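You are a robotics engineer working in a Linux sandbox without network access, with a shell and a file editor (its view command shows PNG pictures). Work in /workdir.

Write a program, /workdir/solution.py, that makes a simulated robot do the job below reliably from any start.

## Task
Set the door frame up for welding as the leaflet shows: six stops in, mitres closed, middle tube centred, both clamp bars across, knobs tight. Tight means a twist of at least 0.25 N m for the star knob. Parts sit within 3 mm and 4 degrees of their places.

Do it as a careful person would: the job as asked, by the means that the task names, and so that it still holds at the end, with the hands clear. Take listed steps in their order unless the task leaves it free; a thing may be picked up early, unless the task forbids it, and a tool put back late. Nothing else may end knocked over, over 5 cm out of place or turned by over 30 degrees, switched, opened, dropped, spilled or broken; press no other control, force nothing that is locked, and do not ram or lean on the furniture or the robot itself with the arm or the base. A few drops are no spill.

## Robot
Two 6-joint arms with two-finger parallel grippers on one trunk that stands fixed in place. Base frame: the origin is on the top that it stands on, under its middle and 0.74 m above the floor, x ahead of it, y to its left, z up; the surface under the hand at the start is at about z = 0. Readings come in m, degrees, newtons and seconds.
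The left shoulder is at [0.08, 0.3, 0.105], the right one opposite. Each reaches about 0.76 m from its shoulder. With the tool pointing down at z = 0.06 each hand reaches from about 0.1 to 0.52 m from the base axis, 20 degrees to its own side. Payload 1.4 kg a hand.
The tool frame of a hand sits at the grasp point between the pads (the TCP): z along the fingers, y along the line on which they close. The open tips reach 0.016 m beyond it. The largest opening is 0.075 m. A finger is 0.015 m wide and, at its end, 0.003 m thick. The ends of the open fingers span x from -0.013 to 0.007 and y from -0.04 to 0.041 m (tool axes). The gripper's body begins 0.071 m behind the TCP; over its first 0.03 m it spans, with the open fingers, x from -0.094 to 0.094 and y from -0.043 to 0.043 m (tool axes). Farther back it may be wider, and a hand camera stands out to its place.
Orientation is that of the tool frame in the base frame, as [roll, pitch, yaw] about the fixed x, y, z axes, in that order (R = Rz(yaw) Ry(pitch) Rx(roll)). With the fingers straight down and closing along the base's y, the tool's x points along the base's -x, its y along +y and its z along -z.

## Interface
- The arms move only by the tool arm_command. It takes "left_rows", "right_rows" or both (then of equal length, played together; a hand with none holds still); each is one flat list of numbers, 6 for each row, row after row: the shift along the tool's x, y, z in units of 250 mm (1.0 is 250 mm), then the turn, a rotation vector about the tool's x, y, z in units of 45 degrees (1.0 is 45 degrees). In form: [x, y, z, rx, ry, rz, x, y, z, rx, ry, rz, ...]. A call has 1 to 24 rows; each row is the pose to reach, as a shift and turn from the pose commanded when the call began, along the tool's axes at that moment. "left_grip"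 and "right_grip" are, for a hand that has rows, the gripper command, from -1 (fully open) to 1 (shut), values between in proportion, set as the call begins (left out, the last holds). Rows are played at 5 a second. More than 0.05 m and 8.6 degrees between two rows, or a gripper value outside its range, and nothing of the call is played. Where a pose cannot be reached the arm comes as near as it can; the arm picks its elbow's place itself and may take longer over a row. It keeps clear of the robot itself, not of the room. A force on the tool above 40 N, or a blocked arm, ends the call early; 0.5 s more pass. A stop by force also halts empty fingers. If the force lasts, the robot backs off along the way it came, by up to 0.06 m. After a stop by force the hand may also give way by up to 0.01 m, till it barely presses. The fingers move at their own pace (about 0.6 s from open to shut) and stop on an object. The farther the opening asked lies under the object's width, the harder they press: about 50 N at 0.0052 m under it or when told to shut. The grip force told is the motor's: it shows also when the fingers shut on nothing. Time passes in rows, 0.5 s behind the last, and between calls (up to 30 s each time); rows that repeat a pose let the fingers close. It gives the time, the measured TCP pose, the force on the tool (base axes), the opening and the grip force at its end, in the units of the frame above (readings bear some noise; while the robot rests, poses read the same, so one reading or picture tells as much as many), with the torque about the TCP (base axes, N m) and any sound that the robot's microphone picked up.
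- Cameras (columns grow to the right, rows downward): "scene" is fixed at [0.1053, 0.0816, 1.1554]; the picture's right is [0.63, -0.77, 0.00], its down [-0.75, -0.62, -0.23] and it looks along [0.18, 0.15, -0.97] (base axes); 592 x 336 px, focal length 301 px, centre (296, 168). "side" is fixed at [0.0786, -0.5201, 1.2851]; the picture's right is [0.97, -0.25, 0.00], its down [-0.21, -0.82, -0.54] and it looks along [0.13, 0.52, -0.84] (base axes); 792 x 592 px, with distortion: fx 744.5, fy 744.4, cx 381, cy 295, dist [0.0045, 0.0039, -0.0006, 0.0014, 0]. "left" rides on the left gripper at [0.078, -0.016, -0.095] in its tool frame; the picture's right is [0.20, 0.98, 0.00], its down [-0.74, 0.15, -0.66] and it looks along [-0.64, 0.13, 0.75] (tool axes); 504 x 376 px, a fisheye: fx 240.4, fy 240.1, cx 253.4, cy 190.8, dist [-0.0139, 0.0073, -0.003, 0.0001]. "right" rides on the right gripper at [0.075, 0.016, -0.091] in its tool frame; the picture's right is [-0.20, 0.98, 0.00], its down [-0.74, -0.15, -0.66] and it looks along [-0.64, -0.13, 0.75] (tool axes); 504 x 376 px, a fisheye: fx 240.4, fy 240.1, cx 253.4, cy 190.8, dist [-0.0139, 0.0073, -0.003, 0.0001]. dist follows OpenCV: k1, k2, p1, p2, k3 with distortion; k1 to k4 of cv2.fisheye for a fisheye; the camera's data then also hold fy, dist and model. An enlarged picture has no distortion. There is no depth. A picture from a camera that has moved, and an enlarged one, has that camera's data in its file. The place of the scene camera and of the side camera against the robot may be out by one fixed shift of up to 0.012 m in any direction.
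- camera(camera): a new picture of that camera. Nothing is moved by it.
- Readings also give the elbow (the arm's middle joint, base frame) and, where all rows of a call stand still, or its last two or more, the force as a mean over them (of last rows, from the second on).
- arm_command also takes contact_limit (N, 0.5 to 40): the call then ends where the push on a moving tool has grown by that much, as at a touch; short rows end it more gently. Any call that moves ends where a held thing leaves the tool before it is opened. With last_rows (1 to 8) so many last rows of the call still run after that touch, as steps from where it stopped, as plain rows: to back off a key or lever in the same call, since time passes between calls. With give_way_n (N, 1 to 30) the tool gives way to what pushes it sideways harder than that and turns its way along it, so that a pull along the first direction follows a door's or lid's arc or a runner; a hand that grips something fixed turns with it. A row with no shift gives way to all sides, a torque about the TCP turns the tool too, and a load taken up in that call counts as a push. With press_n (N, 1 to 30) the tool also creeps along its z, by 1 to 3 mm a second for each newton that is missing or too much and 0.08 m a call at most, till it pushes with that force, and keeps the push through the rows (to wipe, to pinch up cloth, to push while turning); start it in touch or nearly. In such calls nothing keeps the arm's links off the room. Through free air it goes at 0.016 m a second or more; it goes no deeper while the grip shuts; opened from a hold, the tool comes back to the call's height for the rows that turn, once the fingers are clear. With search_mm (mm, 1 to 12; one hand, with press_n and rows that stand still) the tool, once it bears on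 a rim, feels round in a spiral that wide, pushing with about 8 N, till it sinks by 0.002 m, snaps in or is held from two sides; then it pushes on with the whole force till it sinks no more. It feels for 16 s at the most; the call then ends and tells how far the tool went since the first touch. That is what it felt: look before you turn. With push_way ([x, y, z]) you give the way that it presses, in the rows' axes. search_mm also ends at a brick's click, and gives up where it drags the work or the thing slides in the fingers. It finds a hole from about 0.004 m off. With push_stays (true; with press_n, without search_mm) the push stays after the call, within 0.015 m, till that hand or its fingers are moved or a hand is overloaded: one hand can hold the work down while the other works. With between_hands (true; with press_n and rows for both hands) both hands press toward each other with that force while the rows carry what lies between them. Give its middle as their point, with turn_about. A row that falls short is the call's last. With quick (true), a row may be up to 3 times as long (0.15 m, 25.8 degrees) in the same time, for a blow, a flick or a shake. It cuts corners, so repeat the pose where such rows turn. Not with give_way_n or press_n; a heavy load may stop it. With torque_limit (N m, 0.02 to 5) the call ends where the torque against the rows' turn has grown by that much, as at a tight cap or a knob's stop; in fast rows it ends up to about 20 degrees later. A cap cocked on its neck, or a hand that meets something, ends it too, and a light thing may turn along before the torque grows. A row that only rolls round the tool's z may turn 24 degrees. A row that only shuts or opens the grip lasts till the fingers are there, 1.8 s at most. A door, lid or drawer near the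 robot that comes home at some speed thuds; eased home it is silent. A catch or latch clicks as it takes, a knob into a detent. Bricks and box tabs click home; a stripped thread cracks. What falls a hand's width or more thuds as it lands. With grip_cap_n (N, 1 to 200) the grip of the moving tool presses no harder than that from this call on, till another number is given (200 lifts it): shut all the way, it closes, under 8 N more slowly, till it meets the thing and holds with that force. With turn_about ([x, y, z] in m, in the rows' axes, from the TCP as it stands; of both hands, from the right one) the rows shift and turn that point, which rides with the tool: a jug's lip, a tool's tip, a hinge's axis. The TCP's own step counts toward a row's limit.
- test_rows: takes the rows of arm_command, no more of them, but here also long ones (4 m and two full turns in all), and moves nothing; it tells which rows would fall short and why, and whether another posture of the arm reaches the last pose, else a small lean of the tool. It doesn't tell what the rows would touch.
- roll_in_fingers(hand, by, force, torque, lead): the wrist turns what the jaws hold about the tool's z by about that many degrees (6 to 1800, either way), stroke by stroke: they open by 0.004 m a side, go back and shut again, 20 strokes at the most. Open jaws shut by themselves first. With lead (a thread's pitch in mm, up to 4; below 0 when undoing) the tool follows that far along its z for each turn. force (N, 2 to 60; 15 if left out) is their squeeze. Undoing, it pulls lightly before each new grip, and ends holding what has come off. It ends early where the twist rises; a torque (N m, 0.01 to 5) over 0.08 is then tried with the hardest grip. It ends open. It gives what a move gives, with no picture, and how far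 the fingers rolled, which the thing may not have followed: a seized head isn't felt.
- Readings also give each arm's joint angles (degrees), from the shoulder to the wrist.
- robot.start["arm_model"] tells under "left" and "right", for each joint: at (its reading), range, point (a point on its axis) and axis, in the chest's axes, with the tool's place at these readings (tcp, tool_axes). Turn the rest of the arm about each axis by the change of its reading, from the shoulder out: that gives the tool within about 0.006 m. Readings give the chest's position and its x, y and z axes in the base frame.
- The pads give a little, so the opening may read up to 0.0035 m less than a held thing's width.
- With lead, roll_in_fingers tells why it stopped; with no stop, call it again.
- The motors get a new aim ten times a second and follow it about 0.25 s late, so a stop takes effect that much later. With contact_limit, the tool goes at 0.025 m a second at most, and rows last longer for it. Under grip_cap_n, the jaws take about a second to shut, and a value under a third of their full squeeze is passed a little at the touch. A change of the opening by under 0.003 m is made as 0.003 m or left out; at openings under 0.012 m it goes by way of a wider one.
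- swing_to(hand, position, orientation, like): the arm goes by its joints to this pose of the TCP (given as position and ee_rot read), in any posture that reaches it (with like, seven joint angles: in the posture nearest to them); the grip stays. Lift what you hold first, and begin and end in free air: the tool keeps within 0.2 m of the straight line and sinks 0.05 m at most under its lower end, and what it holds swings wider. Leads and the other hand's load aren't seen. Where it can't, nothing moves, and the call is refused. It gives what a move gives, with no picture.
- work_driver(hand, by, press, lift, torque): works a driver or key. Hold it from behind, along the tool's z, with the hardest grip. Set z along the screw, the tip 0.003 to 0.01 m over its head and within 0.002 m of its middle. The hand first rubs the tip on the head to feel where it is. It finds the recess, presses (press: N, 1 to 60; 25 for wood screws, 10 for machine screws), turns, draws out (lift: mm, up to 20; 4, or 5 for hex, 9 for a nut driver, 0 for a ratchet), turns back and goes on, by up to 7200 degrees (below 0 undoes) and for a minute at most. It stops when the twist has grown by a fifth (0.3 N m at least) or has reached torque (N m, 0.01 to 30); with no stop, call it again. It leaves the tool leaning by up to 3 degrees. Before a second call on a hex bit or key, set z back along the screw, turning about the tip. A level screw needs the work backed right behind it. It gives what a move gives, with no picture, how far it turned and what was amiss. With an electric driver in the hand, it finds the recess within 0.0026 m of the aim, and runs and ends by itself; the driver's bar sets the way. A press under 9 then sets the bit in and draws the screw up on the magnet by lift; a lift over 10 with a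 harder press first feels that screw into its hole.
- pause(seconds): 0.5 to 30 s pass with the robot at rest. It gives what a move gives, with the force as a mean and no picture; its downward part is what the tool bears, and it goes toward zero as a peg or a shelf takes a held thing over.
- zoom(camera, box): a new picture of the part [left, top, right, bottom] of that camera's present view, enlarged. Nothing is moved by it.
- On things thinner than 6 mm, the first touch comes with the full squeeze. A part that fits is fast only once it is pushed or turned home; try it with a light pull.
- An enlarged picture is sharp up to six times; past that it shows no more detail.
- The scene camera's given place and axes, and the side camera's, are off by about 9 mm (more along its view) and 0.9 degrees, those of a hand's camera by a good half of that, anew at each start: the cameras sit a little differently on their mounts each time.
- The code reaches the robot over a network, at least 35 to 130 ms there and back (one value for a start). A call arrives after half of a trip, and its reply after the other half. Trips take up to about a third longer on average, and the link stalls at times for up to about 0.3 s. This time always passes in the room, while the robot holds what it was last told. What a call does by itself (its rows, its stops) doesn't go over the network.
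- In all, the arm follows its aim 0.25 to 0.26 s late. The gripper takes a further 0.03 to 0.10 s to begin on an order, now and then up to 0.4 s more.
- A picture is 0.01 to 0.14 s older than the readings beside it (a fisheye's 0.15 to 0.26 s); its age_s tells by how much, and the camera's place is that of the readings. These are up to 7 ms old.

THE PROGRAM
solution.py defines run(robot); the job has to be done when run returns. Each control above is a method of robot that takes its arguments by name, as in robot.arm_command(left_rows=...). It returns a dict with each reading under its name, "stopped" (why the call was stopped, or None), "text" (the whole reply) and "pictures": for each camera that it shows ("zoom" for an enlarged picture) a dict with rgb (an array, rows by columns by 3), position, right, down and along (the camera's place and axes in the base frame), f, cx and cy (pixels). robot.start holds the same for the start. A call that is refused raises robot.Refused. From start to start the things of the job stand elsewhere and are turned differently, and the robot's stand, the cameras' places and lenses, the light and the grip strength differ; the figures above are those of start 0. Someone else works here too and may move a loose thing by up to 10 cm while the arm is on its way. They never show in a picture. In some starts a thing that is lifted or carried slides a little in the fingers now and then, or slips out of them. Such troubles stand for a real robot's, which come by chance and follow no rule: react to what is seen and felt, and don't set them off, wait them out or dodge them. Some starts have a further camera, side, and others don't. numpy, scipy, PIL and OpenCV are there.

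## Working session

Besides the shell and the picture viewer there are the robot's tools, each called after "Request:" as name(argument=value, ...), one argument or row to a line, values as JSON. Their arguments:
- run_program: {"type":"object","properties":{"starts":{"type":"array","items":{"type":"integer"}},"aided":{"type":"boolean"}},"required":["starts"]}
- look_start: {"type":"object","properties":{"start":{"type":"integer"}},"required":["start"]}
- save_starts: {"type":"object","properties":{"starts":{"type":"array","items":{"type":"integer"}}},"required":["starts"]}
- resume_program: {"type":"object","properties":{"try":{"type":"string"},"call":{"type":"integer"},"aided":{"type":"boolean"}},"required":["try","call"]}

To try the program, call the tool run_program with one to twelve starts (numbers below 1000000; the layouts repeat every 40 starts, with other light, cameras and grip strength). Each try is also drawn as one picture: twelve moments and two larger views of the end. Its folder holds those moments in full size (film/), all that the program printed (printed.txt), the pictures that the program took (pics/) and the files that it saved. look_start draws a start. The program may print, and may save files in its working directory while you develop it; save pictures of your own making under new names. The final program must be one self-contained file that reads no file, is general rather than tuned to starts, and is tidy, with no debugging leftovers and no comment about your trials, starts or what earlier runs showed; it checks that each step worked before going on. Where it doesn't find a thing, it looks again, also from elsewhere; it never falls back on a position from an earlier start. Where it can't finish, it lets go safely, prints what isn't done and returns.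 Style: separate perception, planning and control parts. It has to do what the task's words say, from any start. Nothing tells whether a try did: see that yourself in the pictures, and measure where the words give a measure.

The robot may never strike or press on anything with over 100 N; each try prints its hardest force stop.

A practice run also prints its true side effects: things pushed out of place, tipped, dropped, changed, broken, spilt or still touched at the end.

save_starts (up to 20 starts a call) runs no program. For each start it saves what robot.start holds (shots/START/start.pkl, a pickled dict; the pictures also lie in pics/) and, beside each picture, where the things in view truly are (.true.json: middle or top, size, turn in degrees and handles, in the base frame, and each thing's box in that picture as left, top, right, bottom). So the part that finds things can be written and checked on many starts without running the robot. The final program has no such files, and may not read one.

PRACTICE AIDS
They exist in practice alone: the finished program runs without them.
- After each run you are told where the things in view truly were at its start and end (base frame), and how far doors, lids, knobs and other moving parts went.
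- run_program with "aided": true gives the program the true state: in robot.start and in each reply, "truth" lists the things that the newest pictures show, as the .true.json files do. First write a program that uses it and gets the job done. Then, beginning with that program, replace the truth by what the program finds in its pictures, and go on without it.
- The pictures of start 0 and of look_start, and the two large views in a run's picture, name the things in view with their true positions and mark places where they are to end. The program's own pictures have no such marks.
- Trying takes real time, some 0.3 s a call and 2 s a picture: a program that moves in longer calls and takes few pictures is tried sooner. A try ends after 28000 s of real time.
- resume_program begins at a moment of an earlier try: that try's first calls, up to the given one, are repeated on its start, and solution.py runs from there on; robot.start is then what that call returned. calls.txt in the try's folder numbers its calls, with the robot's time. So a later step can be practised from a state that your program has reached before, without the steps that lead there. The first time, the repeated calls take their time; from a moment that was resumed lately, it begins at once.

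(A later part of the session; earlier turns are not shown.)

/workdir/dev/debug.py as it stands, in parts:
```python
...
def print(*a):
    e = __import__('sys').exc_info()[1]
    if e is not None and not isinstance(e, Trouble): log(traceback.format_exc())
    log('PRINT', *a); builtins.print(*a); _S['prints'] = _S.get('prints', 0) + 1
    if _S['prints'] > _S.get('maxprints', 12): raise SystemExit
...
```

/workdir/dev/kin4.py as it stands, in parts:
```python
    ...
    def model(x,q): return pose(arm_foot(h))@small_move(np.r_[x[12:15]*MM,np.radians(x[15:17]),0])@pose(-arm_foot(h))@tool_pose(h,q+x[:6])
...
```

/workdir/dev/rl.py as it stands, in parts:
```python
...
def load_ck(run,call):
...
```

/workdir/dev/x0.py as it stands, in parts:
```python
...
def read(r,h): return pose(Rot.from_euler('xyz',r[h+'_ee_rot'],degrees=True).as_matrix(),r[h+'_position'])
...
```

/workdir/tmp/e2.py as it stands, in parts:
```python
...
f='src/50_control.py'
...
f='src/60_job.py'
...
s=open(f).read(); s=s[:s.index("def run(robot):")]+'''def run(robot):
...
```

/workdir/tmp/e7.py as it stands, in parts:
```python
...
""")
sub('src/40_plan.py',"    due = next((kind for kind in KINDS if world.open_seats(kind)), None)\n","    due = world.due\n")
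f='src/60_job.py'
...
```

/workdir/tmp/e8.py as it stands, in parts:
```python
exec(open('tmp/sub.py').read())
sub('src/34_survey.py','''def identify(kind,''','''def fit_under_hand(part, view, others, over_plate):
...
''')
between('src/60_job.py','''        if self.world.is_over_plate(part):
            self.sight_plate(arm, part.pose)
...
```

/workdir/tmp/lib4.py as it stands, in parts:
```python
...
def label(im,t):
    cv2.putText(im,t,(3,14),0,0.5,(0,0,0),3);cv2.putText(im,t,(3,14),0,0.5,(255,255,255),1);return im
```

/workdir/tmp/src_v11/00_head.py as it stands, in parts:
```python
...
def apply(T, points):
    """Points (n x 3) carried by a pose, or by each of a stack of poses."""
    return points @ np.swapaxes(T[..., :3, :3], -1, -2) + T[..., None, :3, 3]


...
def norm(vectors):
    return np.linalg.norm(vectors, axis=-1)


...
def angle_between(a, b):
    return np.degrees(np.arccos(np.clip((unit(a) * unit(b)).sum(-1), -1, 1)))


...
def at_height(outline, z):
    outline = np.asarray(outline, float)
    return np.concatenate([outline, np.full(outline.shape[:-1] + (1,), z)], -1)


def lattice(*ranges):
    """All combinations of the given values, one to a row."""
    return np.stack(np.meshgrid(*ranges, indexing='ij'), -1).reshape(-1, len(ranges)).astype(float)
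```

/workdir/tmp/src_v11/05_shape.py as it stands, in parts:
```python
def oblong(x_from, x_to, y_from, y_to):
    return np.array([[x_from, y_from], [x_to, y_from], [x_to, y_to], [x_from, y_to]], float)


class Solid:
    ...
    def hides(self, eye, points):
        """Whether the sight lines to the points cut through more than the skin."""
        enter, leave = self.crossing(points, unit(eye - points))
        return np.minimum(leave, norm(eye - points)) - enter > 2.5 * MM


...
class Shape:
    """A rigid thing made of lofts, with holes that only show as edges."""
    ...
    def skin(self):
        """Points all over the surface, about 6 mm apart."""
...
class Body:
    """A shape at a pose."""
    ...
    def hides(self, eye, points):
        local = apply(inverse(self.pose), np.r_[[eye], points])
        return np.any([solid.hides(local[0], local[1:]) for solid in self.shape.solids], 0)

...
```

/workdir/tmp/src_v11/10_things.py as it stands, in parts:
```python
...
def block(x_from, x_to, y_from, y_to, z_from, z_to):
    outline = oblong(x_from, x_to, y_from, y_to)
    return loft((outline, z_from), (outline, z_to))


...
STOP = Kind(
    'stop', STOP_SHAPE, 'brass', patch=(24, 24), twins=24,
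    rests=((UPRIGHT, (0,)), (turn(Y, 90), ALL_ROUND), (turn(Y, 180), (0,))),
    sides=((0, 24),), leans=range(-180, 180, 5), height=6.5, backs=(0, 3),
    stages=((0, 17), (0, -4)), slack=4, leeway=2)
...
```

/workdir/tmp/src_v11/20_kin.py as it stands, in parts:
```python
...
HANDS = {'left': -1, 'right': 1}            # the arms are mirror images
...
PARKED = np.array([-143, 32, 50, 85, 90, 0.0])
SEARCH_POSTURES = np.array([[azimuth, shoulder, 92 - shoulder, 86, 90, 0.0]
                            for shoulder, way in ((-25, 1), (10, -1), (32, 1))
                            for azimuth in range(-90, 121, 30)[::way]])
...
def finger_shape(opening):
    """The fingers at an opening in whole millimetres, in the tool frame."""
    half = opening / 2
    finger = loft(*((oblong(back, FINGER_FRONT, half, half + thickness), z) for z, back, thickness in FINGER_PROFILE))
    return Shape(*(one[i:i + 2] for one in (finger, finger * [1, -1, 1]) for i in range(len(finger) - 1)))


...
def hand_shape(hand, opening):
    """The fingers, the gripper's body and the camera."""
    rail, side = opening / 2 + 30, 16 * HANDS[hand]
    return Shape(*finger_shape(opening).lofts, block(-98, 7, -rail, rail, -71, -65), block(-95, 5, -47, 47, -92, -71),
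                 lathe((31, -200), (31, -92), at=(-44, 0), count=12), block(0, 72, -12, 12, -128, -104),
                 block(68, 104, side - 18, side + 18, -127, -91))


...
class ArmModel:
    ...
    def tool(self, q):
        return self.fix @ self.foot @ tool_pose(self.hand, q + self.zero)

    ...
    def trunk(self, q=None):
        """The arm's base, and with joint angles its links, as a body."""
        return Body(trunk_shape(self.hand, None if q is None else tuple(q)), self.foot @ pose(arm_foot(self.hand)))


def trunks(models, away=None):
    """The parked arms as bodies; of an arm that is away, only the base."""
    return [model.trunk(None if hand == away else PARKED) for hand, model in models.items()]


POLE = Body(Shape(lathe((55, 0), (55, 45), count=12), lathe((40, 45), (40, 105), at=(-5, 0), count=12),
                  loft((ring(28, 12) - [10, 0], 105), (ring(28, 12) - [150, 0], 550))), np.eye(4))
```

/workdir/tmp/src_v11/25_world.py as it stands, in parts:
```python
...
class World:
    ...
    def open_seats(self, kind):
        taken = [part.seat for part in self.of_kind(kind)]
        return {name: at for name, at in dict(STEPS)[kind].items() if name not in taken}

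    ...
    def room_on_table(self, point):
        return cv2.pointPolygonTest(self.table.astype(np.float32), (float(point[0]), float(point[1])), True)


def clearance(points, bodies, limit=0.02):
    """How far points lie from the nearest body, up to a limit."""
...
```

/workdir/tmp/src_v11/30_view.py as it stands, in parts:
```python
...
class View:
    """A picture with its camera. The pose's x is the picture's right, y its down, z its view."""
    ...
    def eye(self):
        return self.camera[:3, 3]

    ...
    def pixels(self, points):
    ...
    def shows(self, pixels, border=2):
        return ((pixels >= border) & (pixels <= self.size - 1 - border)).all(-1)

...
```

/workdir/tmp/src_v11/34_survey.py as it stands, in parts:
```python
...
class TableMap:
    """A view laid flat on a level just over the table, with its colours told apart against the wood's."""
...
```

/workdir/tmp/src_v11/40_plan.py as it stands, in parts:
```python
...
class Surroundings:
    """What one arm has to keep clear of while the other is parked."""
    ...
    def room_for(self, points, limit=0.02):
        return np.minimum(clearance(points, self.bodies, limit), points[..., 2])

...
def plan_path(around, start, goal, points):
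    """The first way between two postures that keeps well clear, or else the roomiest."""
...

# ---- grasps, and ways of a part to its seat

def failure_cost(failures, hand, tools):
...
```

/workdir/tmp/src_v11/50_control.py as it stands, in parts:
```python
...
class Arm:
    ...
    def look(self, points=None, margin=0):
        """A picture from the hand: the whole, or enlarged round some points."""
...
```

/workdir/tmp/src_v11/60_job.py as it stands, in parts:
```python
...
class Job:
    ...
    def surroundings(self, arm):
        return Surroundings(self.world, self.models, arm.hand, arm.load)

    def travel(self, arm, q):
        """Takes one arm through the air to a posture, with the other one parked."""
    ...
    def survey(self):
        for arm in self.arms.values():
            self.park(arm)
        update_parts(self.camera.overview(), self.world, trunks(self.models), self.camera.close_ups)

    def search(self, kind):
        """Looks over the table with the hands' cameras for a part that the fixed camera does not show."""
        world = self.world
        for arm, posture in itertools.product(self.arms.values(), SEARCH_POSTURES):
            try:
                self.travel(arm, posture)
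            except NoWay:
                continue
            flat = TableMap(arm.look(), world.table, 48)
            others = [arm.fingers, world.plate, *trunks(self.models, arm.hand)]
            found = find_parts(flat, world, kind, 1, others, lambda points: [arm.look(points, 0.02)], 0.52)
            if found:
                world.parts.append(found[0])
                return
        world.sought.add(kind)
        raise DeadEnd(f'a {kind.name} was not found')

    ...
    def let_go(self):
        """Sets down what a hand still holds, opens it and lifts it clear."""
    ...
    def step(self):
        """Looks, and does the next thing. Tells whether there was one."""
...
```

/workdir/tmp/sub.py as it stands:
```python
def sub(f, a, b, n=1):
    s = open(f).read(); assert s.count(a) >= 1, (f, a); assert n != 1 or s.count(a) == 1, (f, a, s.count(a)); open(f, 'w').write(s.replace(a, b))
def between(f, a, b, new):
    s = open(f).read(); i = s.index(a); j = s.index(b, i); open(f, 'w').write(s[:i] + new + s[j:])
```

View /workdir/tmp/t.png

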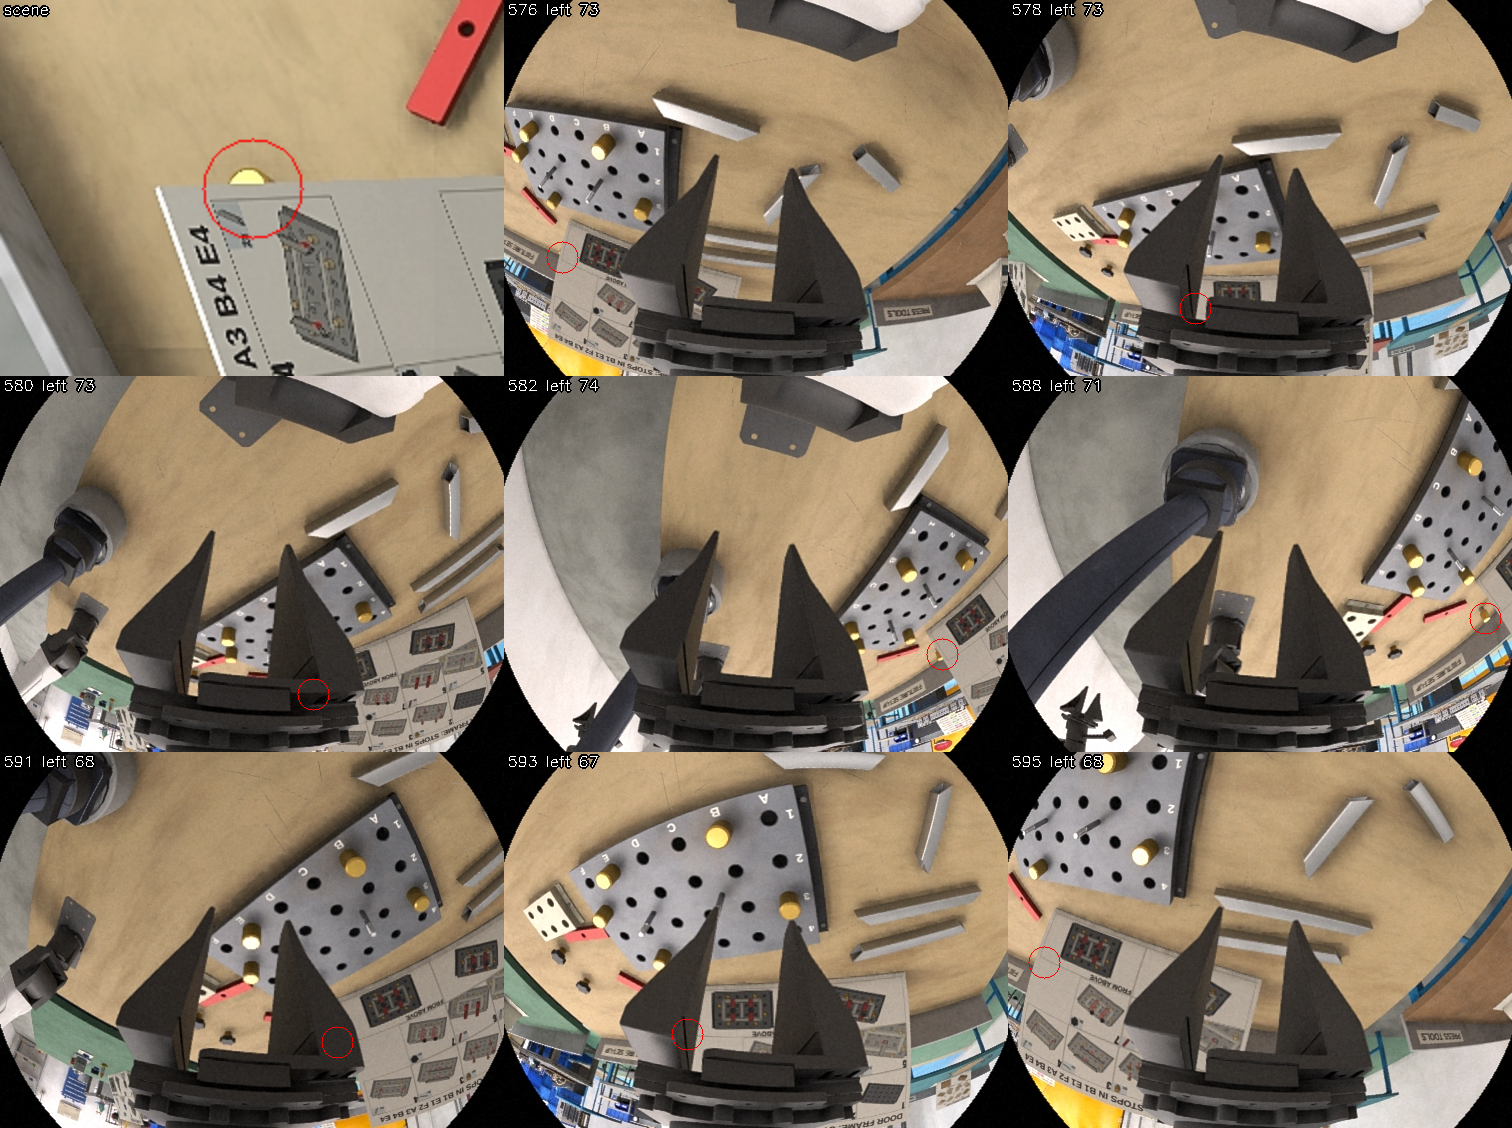

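```bash
cd /workdir && sed -n 1,140p src/20_kin.py; cat dev/tplan.py | head -40
```

```text
# ======================================================================================
# Model of the robot
# ======================================================================================

HANDS = {'left': -1, 'right': 1}            # the arms are mirror images
SHOULDER_OUT, SHOULDER_UP = 0.02, 0.105
UPPER_ARM, FOREARM, WRIST = 0.26403, 0.25224, 0.074
ELBOW_BEND = 13.762
WRIST_TO_TCP = np.array([0.044, 0, 0.1663])
JOINT_MIN = np.array([-148, -88, 2, -88, 2, -118.0])
JOINT_MAX = np.array([173, 118, 175, 88, 178, 118.0])
TUCKED = np.array([0, 10, 78, 80, 90, 0.0])
PARKED = np.array([-143, 32, 50, 85, 90, 0.0])
SEARCH_POSTURES = np.array([[azimuth, shoulder, 92 - shoulder, 86, 90, 0.0]
                            for shoulder, way in ((-25, 1), (10, -1), (32, 1))
                            for azimuth in range(-90, 121, 30)[::way]])
FULL_OPENING = 0.075
# In millimetres: a height along the tool's z, the finger's back edge in x and its thickness there.
FINGER_PROFILE = ((-66, -98, 30), (-55, -98, 27), (-42, -66, 21), (-13, -33, 8), (16, -7, 3))
FINGER_FRONT = 7


def arm_foot(hand):
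    return np.array([0.06, -0.3 * HANDS[hand], 0])


def arm_points(hand, q):
    """Shoulder, elbow, wrist and wrist roll joint for joint angles q."""
    azimuth = np.radians(HANDS[hand] * q[..., 0])
    out = np.stack([np.cos(azimuth), np.sin(azimuth), 0 * azimuth], -1)
    points = [arm_foot(hand) + SHOULDER_OUT * out + SHOULDER_UP * Z]
    pitches = np.radians(np.cumsum(q[..., 1:4], -1) - [0, ELBOW_BEND, 0])
    for i, length in enumerate((UPPER_ARM, FOREARM, WRIST)):
        pitch = pitches[..., i, None]
        points.append(points[-1] + length * (np.sin(pitch) * out + np.cos(pitch) * Z))
    return points


def tool_pose(hand, q):
    side = HANDS[hand]
    axes = (turn(Z, side * q[..., 0]) @ turn(Y, q[..., 1:4].sum(-1))
            @ turn(X, side * (q[..., 4] - 90)) @ turn(Z, side * q[..., 5]))
    return pose(arm_points(hand, q)[-1]) @ axes @ pose(WRIST_TO_TCP)


def joint_angles(hand, T):
    """Joint angles with the elbow up for tool poses T; not a number where out of reach."""
    side = HANDS[hand]
    wrist = T[..., :3, 3] - T[..., :3, :3] @ WRIST_TO_TCP - arm_foot(hand) - SHOULDER_UP * Z
    azimuth = heading(wrist)
    M = turn(Z, -azimuth) @ T
    pitch = np.arctan2(M[..., 0, 2], M[..., 2, 2]) % (2 * np.pi)
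    out = norm(wrist[..., :2]) - SHOULDER_OUT - WRIST * np.sin(pitch)
    up = wrist[..., 2] - WRIST * np.cos(pitch)
    cosine = (out ** 2 + up ** 2 - UPPER_ARM ** 2 - FOREARM ** 2) / (2 * UPPER_ARM * FOREARM)
    bend = np.arccos(np.where(abs(cosine) < 1, cosine, np.nan))
    shoulder = np.degrees(np.arctan2(out, up) - np.arctan2(FOREARM * np.sin(bend), UPPER_ARM + FOREARM * cosine))
    elbow = np.degrees(bend) + ELBOW_BEND
    sideways = np.degrees(np.arcsin(np.clip(M[..., 1, 2], -1, 1)))
    roll = np.degrees(np.arctan2(M[..., 1, 0], M[..., 1, 1]))
    return np.stack([side * azimuth, shoulder, elbow, np.degrees(pitch) - shoulder - elbow,
                     90 - side * sideways, side * roll], -1)


def joint_room(q, bend=14):
    """Degrees left to the nearest joint limit or to the elbow's least bend; negative if out of reach."""
    low = np.maximum(JOINT_MIN, [-180, -30, ELBOW_BEND + bend, -180, 0, -180])
    return np.nan_to_num(np.minimum(q - low, JOINT_MAX - q).min(-1), nan=-99)


@functools.lru_cache(maxsize=64)
def finger_shape(opening):
    """The fingers at an opening in whole millimetres, in the tool frame."""
    half = opening / 2
    finger = loft(*((oblong(back, FINGER_FRONT, half, half + thickness), z) for z, back, thickness in FINGER_PROFILE))
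    return Shape(*(one[i:i + 2] for one in (finger, finger * [1, -1, 1]) for i in range(len(finger) - 1)))


@functools.lru_cache(maxsize=64)
def hand_shape(hand, opening):
    """The fingers, the gripper's body and the camera."""
    rail, side = opening / 2 + 30, 16 * HANDS[hand]
    return Shape(*finger_shape(opening).lofts, block(-98, 7, -rail, rail, -71, -65), block(-95, 5, -47, 47, -92, -71),
                 lathe((31, -200), (31, -92), at=(-44, 0), count=12), block(0, 72, -12, 12, -128, -104),
                 block(68, 104, side - 18, side + 18, -127, -91))


def trunk_shape(hand, q):
    lofts = [block(-36, 36, -100, 100, 0, 6), lathe((45, 0), (50, 150), count=12)]
    if q is not None:
        joints = np.array(arm_points(hand, np.array(q))) - arm_foot(hand)
        ball = lathe((35, -45), (52, 0), (35, 45), count=8)
        lofts += [np.concatenate([one + ball, other + ball]) for one, other in zip(joints, joints[1:])]
    return Shape(*lofts)


class ArmModel:
    """Where an arm and its camera truly are at given joint readings."""

    def __init__(self, hand, mount, permits):
        self.hand = hand
        self.permits = permits          # tells whether the robot lets the arm go through some postures
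        self.zero = np.zeros(6)         # true minus read joint angles
        self.foot = np.eye(4)           # how far the arm as a whole is out
        self.mount = mount              # the camera in the tool frame
        self.fix = np.eye(4)            # a correction from sight that holds for nearby postures

    def tool(self, q):
        return self.fix @ self.foot @ tool_pose(self.hand, q + self.zero)

    def solve(self, tool):
        return joint_angles(self.hand, inverse(self.fix @ self.foot) @ tool) - self.zero

    def links(self, q):
        """Points along the middle of the arm from the elbow on."""
        _, elbow, wrist, roll = arm_points(self.hand, q + self.zero)
        line = np.concatenate([np.linspace(elbow, wrist, 7, axis=-2), np.linspace(wrist, roll, 3, axis=-2)], -2)
        return apply(self.foot, line)

    def jacobian(self, q, point):
        """Shift (m) and turn (degrees) of a point that rides with the tool, per degree of each joint."""
        moved = self.tool(q + 0.01 * np.eye(6)) @ inverse(self.tool(q))
        shift = apply(moved, point[None])[:, 0] - point
        return np.concatenate([shift, np.degrees(as_step(moved)[:, 3:])], 1).T / 0.01

    def trunk(self, q=None):
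        """The arm's base, and with joint angles its links, as a body."""
        return Body(trunk_shape(self.hand, None if q is None else tuple(q)), self.foot @ pose(arm_foot(self.hand)))


def trunks(models, away=None):
    """The parked arms as bodies; of an arm that is away, only the base."""
    return [model.trunk(None if hand == away else PARKED) for hand, model in models.items()]


POLE = Body(Shape(lathe((55, 0), (55, 45), count=12), lathe((40, 45), (40, 105), at=(-5, 0), count=12),
                  loft((ring(28, 12) - [10, 0], 105), (ring(28, 12) - [150, 0], 550))), np.eye(4))


exec(open('/workdir/dev/lib.py').read())
import time,json
NAMES={'round stop':STOP,'long frame tube':LONG_TUBE,'short frame tube':SHORT_TUBE,'middle tube':MIDDLE_TUBE,'clamp bar':BAR,'star knob':KNOB}
def truth_pose(t):
    k=NAMES[t['name']];yaw=t['yaw']+{LONG_TUBE:180,SHORT_TUBE:180,BAR:90}.get(k,0)
    return pose(t['centre'])@turn(Z,yaw)@turn(Y,t['tilt'] if t['tilt']>45 else 0)
def oracle(ms,h,path):
    q=np.array(path);q=np.concatenate([np.linspace(a,b,4)[1:] for a,b in zip(q,q[1:])]+[q[:1]]);m=ms[h];skin=hand_shape(h,40).skin[::3]
    def c(bodies): return min(clearance(apply(m.tool(q),skin),bodies,.03).min(),clearance(m.links(q),bodies,.08).min()-LINK_RADIUS)
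    return c(trunks(ms,h))>.016 and c([POLE])>.003
def layout(n):
    T={}
    for f in glob.glob(f'/workdir/shots/{n}/pics/*.true.json'):
        for t in json.load(open(f))['things']: T[t['name'],tuple(t['centre'])]=t
    S=pickle.load(open(f'/workdir/shots/{n}/start.pkl','rb'))
    PX,P=json.load(open('/workdir/tmp/plates.json'))[str(n)]
    w=World(pose([PX,P,PLATE_TOP]));w.rack=Body(RACK,pose([PX-.0555,P-.2895,RACK_TOP]))
    w.table=oblong(PX-.4,PX+.45,P-.65,P+.65);w.wall=Body(Shape(block(800,820,-1000,1000,0,120)),pose([PX-.35,0,0]))
    for t in T.values():
        if t['name'] in NAMES: w.parts.append(Part(NAMES[t['name']],truth_pose(t)))
        elif 'leaflet' in t['name']: w.leaflet=Body(LEAFLET,pose([*t['centre'][:2],0])@turn(Z,t['yaw']+90)@pose([-.0965,0,0]))
    ms={}
    for h in HANDS:
        M=inverse(pose(S[h+'_position'],Rotation.from_euler('xyz',S[h+'_ee_rot'],degrees=True).as_matrix()))@View(S['pictures'][h]).given
        ms[h]=ArmModel(h,M,functools.partial(oracle,ms,h))
    return w,ms
def simulate(w,ms,verbose=False):
    out=[];Q={h:PARKED.copy() for h in HANDS};worst=0
    for _ in range(45):
        t0=time.time();m=plan_next(w,ms);worst=max(worst,time.time()-t0)
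        if isinstance(m,Kind):
            out.append('MISSING '+m.name); w.sought.add(m)
            if not w.loose(m): break
            continue
        if not m:
            if w.loose(): out.append('FAIL %s'%[(p.kind.name,p.position.round(3).tolist(),int(heading(p.pose[:3,0] if p.pose[2,2]>.5 else p.pose[:3,2]))) for p in w.loose()][:2])
            break
        if isinstance(m,Rake):
            M=ms[m.hand];d=(m.end-m.start)[:3,3];m.part.pose=pose(d-.01*unit(d))@m.part.pose
            out.append('RAKE%s%d/%d'%(m.hand[0].upper(),angle_between(m.start[:3,2],-Z),norm(d)*1e3))
```

```bash
cd /workdir && cat > tmp/cov.py <<'EOF'
exec(open('/workdir/dev/rl.py').read())
np.set_printoptions(linewidth=200,suppress=True,precision=2)
def coverage(run,ck,postures):
    w,ms,st=load_ck(run,ck)
    G=at_height(lattice(np.arange(-.04,.80,.01),np.arange(-.9,.9,.01)),0.02);count=np.zeros(len(G));ok=0
    for hand in HANDS:
        m=ms[hand];m.fix=np.eye(4);around=Surroundings(w,ms,hand);pts=hand_shape(hand,40).skin[::4];q0=PARKED
        for q in postures:
            try: plan_path(around,q0,q,pts)
            except NoWay: continue
            q0=q;ok+=1;tool=m.tool(q);u=View(dict(st['pics'][hand],rgb=np.zeros(st['pics'][hand]['rgb'],np.uint8)),tool@m.mount)
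            px=u.pixels(G);s=u.shows(px,10)&(angle_between(u.eye-G,Z)<45)&(norm(px-u.centre)<255)
            for b in [Body(finger_shape(40),tool),Body(Shape(block(-98,7,-50,50,-71,-65)),tool),w.leaflet,POLE,*trunks(ms,hand)]:
                if b is not None and s.any(): s[s]=~b.hides(u.eye,G[s])
            count+=s
    u=View(dict(st['pics']['scene'],rgb=np.zeros(st['pics']['scene']['rgb'],np.uint8)),st['scene']);s=u.shows(u.pixels(G),4)
    for b in [w.leaflet,POLE,*trunks(ms)]:
        if b is not None: s[s]=~b.hides(u.eye,G[s])
    on=np.array([w.room_on_table(g)>0 for g in G]);solid=clearance(G,[b for b in (w.leaflet,POLE,*[m.trunk() for m in ms.values()]) if b is not None],.02)<.012
    im=np.zeros((len(G),3),np.uint8);im[:]=(40,40,40)
    im[on]=np.c_[np.minimum(count[on],3)*60,np.minimum(count[on],3)*60+60*s[on],255*~s[on]]
    im[solid]=(120,120,120)
    im=im.reshape(len(np.arange(-.04,.80,.01)),-1,3)[::-1,::-1]
    return label(cv2.resize(im,None,fx=3,fy=3,interpolation=cv2.INTER_NEAREST),'%s %d'%(run,ok))
def ringof(sh,el,wr,az): return [[a,sh,el,wr,90,0.] for a in az]
if __name__=='__main__':
    for sh,el,wr in ((32,60,86),(40,45,65),(45,35,70),(35,45,65),(45,35,60),(50,30,70),(40,35,70),(40,35,80)):
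        w,ms,st=load_ck('054_start139',568) if 'w' not in dir() else (w,ms,st)
        m=ms['right'];m.fix=np.eye(4);T=m.tool(np.array([0,sh,el,wr,90,0.]));print(sh,el,wr,'tcp',T[:3,3],'eye',(T@m.mount)[:3,3],'lean',180-sh-el-wr)
    far=np.array(ringof(40,35,75,range(-90,91,20)))
    rows=[]
    for run,ck in (('054_start139',568),('054_start134',None),('054_start146',None),('054_start145',None)):
        ck=ck or min(int(f.split('ck_')[1][:-4]) for f in glob.glob(f'/workdir/runs/{run}/ck_*.pkl'))
        rows.append(np.hstack([coverage(run,ck,P) for P in (SEARCH_POSTURES,np.r_[SEARCH_POSTURES,far])]))
    cv2.imwrite('tmp/t.png',np.vstack(rows))
EOF
python3 tmp/cov.py
```

```text
32 60 86 tcp [ 0.43 -0.3   0.13] eye [ 0.35 -0.28  0.23] lean 2
40 45 65 tcp [ 0.57 -0.3   0.15] eye [ 0.46 -0.28  0.2 ] lean 30
45 35 70 tcp [ 0.58 -0.3   0.16] eye [ 0.47 -0.28  0.2 ] lean 30
35 45 65 tcp [ 0.57 -0.3   0.2 ] eye [ 0.45 -0.28  0.23] lean 35
45 35 60 tcp [ 0.62 -0.3   0.17] eye [ 0.5  -0.28  0.2 ] lean 40
50 30 70 tcp [ 0.6  -0.3   0.14] eye [ 0.48 -0.28  0.18] lean 30
40 35 70 tcp [ 0.57 -0.3   0.2 ] eye [ 0.46 -0.28  0.24] lean 35
40 35 80 tcp [ 0.53 -0.3   0.19] eye [ 0.43 -0.28  0.24] lean 25
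```

View /workdir/tmp/t.png

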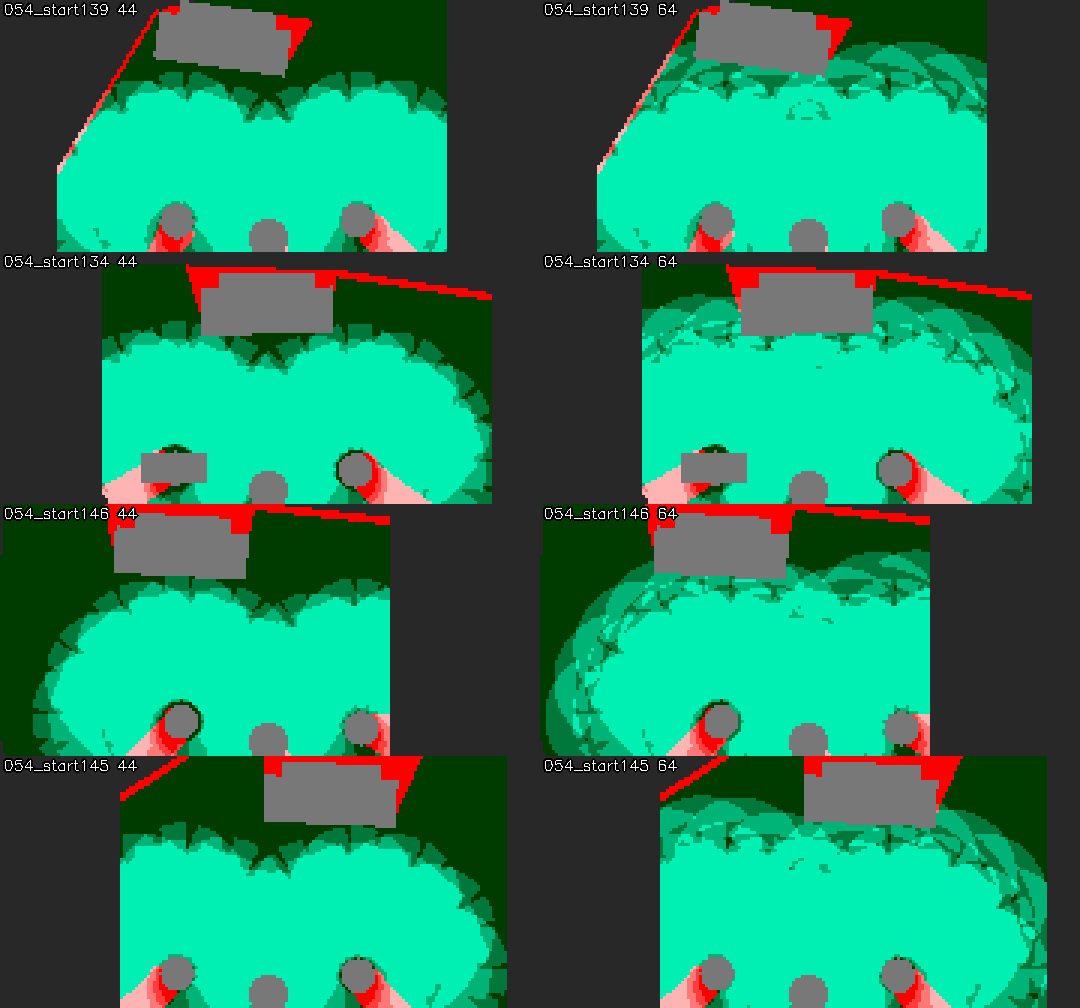

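```bash
cd /workdir && cat > tmp/cov2.py <<'EOF'
exec(open('/workdir/tmp/cov.py').read().split('if __name__')[0].replace("exec(open('/workdir/dev/rl.py').read())","")) if exec(open('/workdir/dev/rl.py').read()) is None else 0
w,ms,st=load_ck('054_start139',568)
for sh,el,wr,r in ((40,35,86,90),(40,35,86,-90),(42,32,86,90),(38,32,86,90),(45,30,84,90)):
    m=ms['right'];m.fix=np.eye(4);T=m.tool(np.array([0,sh,el,wr,90,r*1.]));print(sh,el,wr,'tcp',T[:3,3],'eye',(T@m.mount)[:3,3],'lean',180-sh-el-wr)
def rg(sh,el,wr,r,az): return np.array([[a,sh,el,wr,90,r*1.] for a in az])
A=rg(40,35,86,90,range(-90,121,30));B=rg(40,35,86,-90,range(-90,121,30)[::-1])
rows=[]
for run,ck in (('054_start139',568),('054_start134',None),('054_start146',None),('054_start145',None)):
    ck=ck or min(int(f.split('ck_')[1][:-4]) for f in glob.glob(f'/workdir/runs/{run}/ck_*.pkl'))
    rows.append(np.hstack([coverage(run,ck,P) for P in (A,B,np.r_[SEARCH_POSTURES,A,B])]))
cv2.imwrite('tmp/t.png',np.vstack(rows))
EOF
python3 tmp/cov2.py
```

```text
40 35 86 tcp [ 0.55 -0.26  0.2 ] eye [ 0.54 -0.18  0.29] lean 19
40 35 86 tcp [ 0.55 -0.34  0.2 ] eye [ 0.5  -0.42  0.28] lean 19
42 32 86 tcp [ 0.56 -0.26  0.19] eye [ 0.54 -0.18  0.29] lean 20
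38 32 86 tcp [ 0.55 -0.26  0.23] eye [ 0.53 -0.18  0.32] lean 24
45 30 84 tcp [ 0.58 -0.26  0.18] eye [ 0.56 -0.18  0.27] lean 21
```

View /workdir/tmp/t.png

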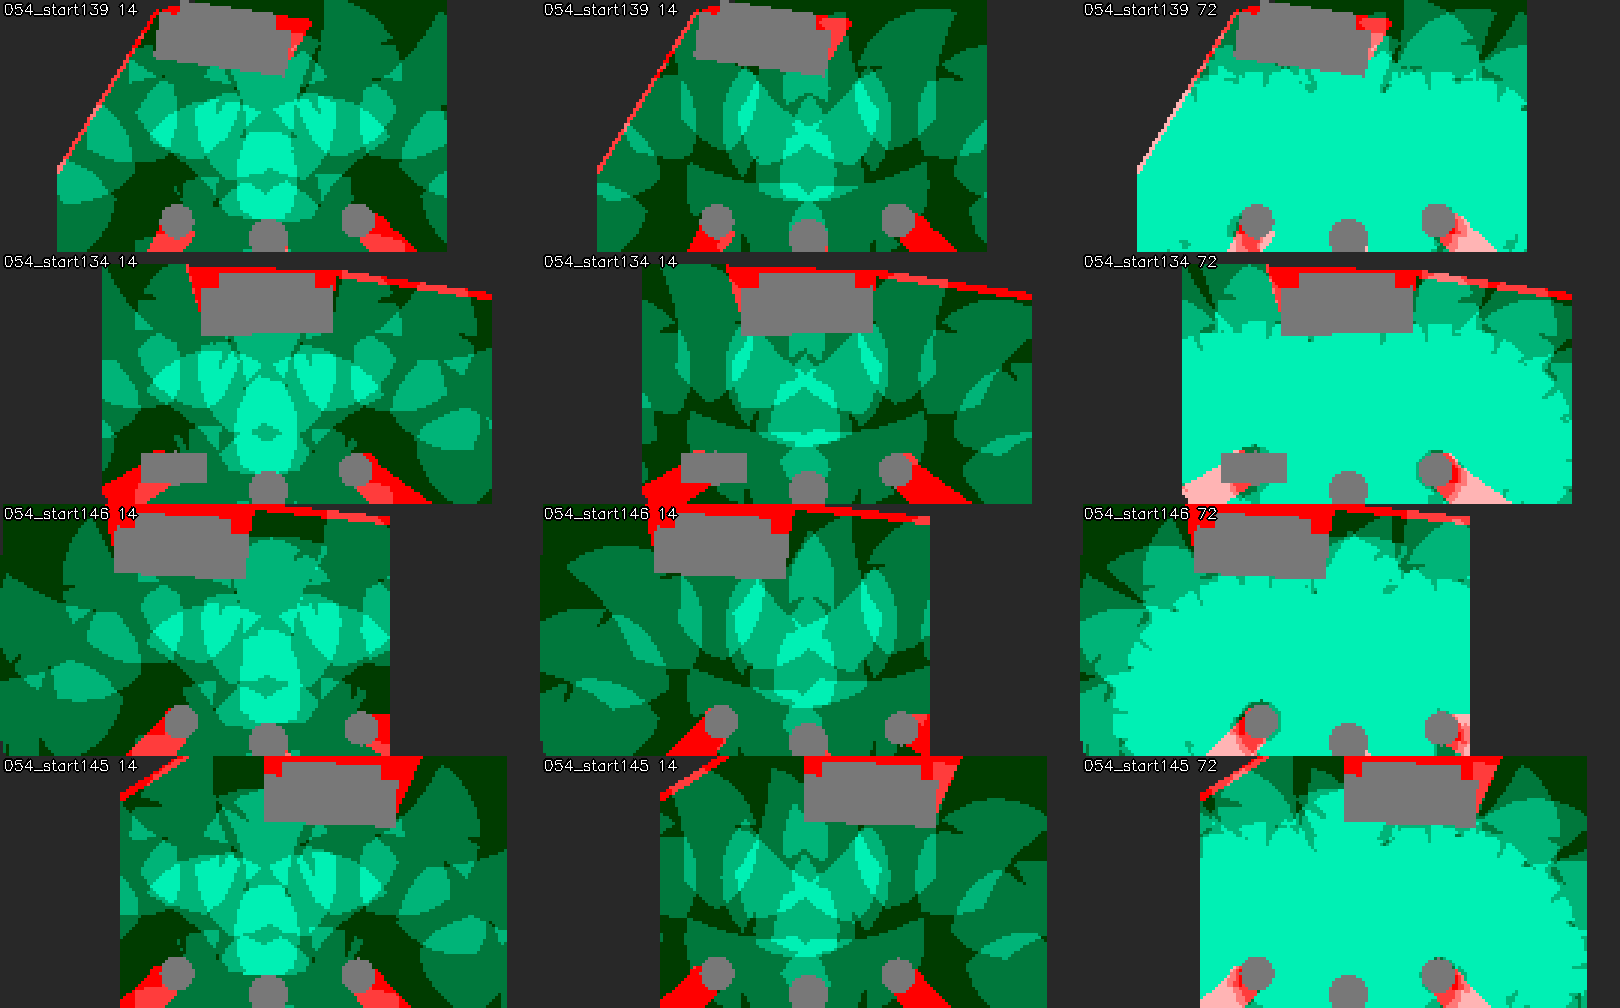

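```bash
cd /workdir && cat > tmp/e9.py <<'EOF'
exec(open('tmp/sub.py').read())
between('src/20_kin.py','SEARCH_POSTURES =','FULL_OPENING','')
sub('src/40_plan.py','''# ---- grasps, and ways of a part to its seat
''','''def search_postures(around):
    """Postures with ample room, in arcs from near to far, from which the hand's camera covers the table."""
    near = [[azimuth, shoulder, 92 - shoulder, 86, 90, 0] for shoulder, way in ((-25, 1), (10, -1), (32, 1))
            for azimuth in range(-90, 121, 30)[::way]]
    far = [[azimuth, 40, 35, 86, 90, 90 * way] for way in (-1, 1) for azimuth in range(-80, 61, 20)[::way]]
    q = np.array(near + far, float)
    points = apply(around.model.tool(q), hand_shape(around.model.hand, 75).skin[::4])
    return q[around.room_for(points, 0.025).min(1) >= 0.025]


# ---- grasps, and ways of a part to its seat
''')
between('src/60_job.py','''        for arm, posture in itertools.product(self.arms.values(), SEARCH_POSTURES):
''','''            try:
                self.travel(arm, posture)''','''        for arm, posture in [(arm, q) for arm in self.arms.values() for q in search_postures(self.surroundings(arm))]:
''')
EOF
python3 tmp/e9.py; awk 'length>120' src/*.py; grep -n "SEARCH_POSTURES" src/*.py dev/*.py; cat dev/lib.py | head; cat > tmp/cov3.py <<'EOF'
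exec(open('/workdir/tmp/cov.py').read().split('if __name__')[0].replace("for q in postures:","for q in search_postures(around):"))
ims=[]
for run in sorted(glob.glob('runs/054_start*')):
    run=run[5:];ck=min(int(f.split('ck_')[1][:-4]) for f in glob.glob(f'/workdir/runs/{run}/ck_*.pkl'))
    ims.append(coverage(run,ck,None))
cv2.imwrite('tmp/t.png',np.vstack([np.hstack(ims[i:i+3]) for i in range(0,12,3)]))
EOF
python3 tmp/cov3.py
```

```text
import glob,sys,pickle
sys.path.insert(0,'/workdir/tmp')
from grid import grid
for _f in sorted(glob.glob('/workdir/src/*.py')): exec(compile(open(_f).read(),_f,'exec'))
np.set_printoptions(linewidth=200,suppress=True,precision=2)
def overlay(view,bodies,others=(),k=1,crop=True,col=(0,0,255),size=500):
    im=view.rgb[:,:,::-1].copy();P=[view.pixels(visible_marks(b,view,[o for o in others if o is not b])[0]) for b in bodies]
    P=np.concatenate(P);lo=np.zeros(2)
    if crop and len(P):
        c=(P.min(0)+P.max(0))/2;r=np.ptp(P,axis=0).max()/2+12;lo=c-r;k=size/(2*r)
```

View /workdir/tmp/t.png

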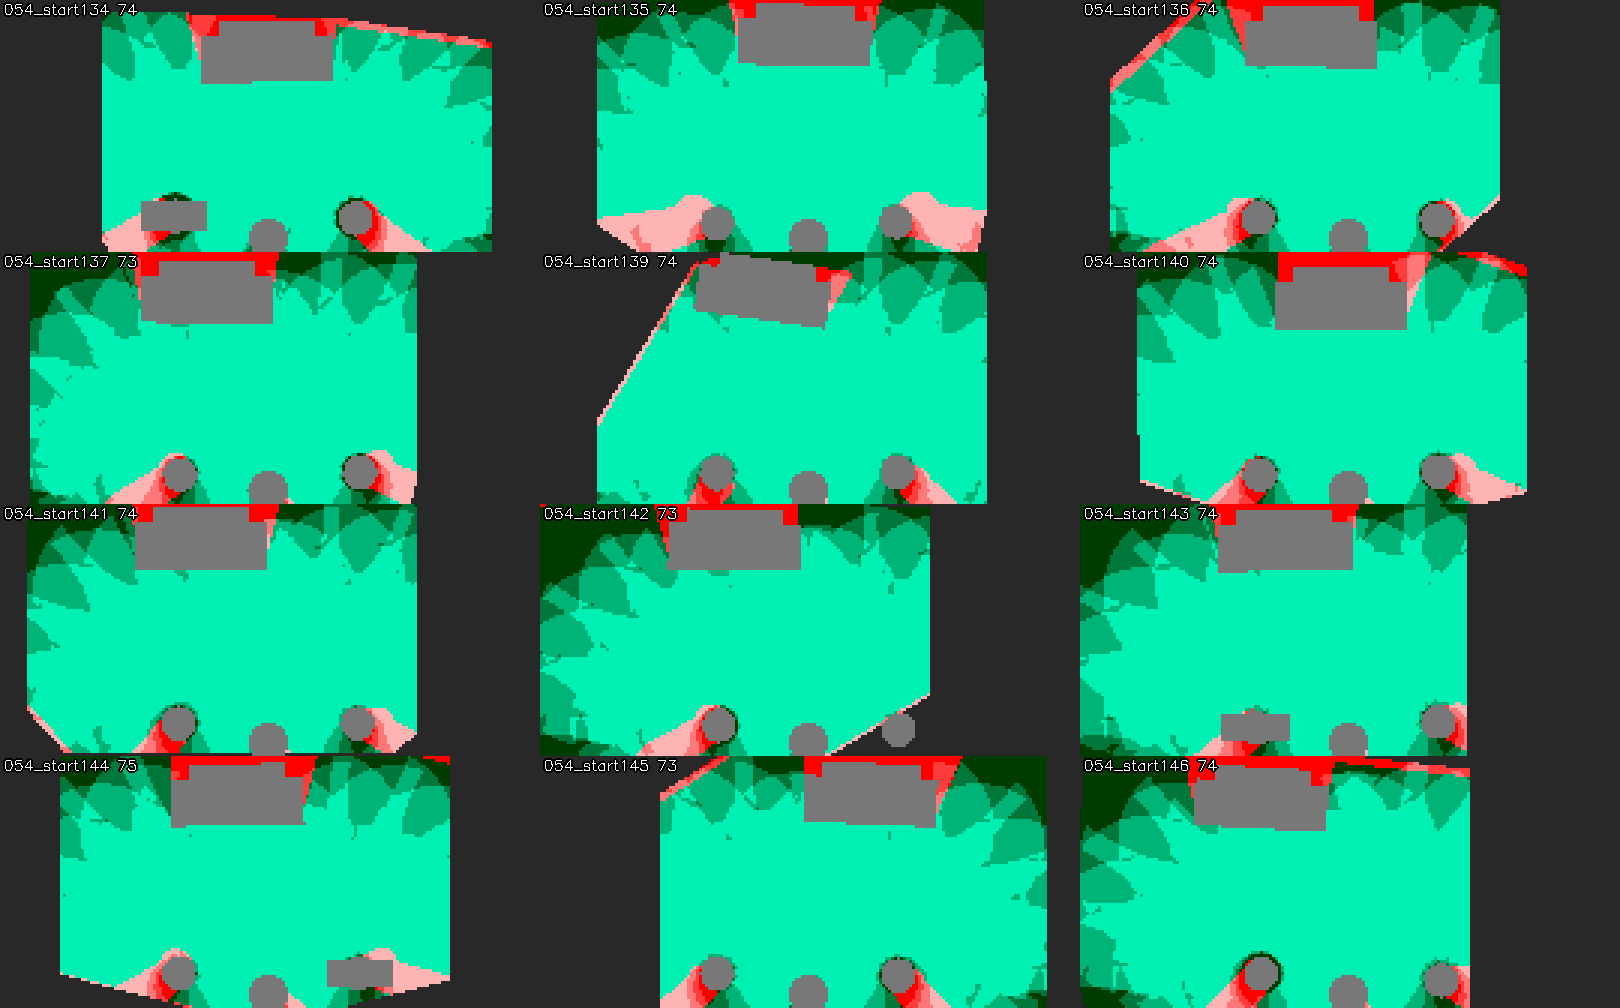

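```bash
cd /workdir && cat > tmp/e10.py <<'EOF'
exec(open('tmp/sub.py').read())
sub('src/60_job.py','''        world = self.world
        for arm, posture in [''','''        world = self.world
        table = oblong(*np.sort(world.table, 0)[[0, -1]].T.ravel())     # with corners that lie out of the fixed view
        for arm, posture in [''')
sub('src/60_job.py','TableMap(arm.look(), world.table, 48)','TableMap(arm.look(), table, 48)')
EOF
python3 tmp/e10.py; awk 'length>120' src/*.py; grep -n "def oblong" -A3 src/00_head.py; sed -n '/def search(/,/def sight_plate/p' src/60_job.py
cat > tmp/x_stops.py <<'EOF'
def _body(job, extra):
    for i in range(12):
        try: job.step()
        except Trouble as e:
            print('trouble', e); job.let_go()
        if not job.world.open_seats(STOP): break
    job.survey()
EOF
./r.sh runs/054_start139 568 tmp/x_stops.py
```

```text
    def search(self, kind):
        """Looks over the table with the hands' cameras for a part that the fixed camera does not show."""
        world = self.world
        table = oblong(*np.sort(world.table, 0)[[0, -1]].T.ravel())     # with corners that lie out of the fixed view
        for arm, posture in [(arm, q) for arm in self.arms.values() for q in search_postures(self.surroundings(arm))]:
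            try:
                self.travel(arm, posture)
            except NoWay:
                continue
            flat = TableMap(arm.look(), table, 48)
            others = [arm.fingers, world.plate, *trunks(self.models, arm.hand)]
            found = find_parts(flat, world, kind, 1, others, lambda points: [arm.look(points, 0.02)], 0.52)
            if found:
                world.parts.append(found[0])
                return
        world.sought.add(kind)
        raise DeadEnd(f'a {kind.name} was not found')

    def sight_plate(self, arm, near):
2577 solution.py
```

Request:
resume_program(
  try="runs/054_start139",
  call=568,
)

```text
start 139: the program ran to its end; ended at 1230 s after 366 calls; force stops 0; side effects: none; picture: runs/055_start139/film.png
truly, at the start (base frame, m): round stop middle [0.219, -0.227, 0.021], turned 165.0 degrees; round stop middle [0.164, 0.03, 0.021], turned 129.0 degrees; round stop middle [0.197, -0.3, 0.021], turned -105.0 degrees; round stop middle [0.211, -0.329, 0.012], turned -67.0 degrees; round stop middle [0.203, -0.058, 0.021], turned 12.0 degrees; round stop middle [0.677, -0.121, 0.021], turned -101.0 degrees; long frame tube middle [0.494, 0.364, 0.01], turned 95.0 degrees; long frame tube middle [0.427, 0.372, 0.01], turned -87.0 degrees; short frame tube middle [0.225, 0.245, 0.01], turned -97.0 degrees; short frame tube middle [0.311, 0.37, 0.01], turned 165.0 degrees; middle tube middle [0.23, 0.472, 0.01], turned 70.0 degrees; clamp bar middle [0.522, -0.149, 0.006], turned 125.0 degrees; clamp bar middle [0.358, -0.182, 0.006], turned -8.0 degrees; star knob middle [0.482, -0.313, 0.015], turned -77.0 degrees; star knob middle [0.381, -0.299, 0.015], turned -105.0 degrees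; door frame leaflet middle [0.655, 0.147, 0.133], turned -98.0 degrees
truly, at the end (base frame, m): round stop middle [0.325, -0.075, 0.03], turned 91.0 degrees; round stop middle [0.275, 0.125, 0.03], turned 83.0 degrees; round stop middle [0.425, -0.025, 0.03], turned 91.0 degrees; round stop middle [0.375, 0.175, 0.03], turned 76.0 degrees; round stop middle [0.275, -0.025, 0.03], turned -3.0 degrees; round stop middle [0.425, 0.125, 0.03], turned -71.0 degrees; long frame tube middle [0.494, 0.364, 0.01], turned 95.0 degrees; long frame tube middle [0.427, 0.372, 0.01], turned -87.0 degrees; short frame tube middle [0.225, 0.245, 0.01], turned -97.0 degrees; short frame tube middle [0.311, 0.37, 0.01], turned 165.0 degrees; middle tube middle [0.23, 0.472, 0.01], turned 70.0 degrees; clamp bar middle [0.522, -0.149, 0.006], turned 125.0 degrees; clamp bar middle [0.358, -0.182, 0.006], turned -8.0 degrees; star knob middle [0.482, -0.313, 0.015], turned -77.0 degrees; star knob middle [0.381, -0.299, 0.015], turned -105.0 degrees
```

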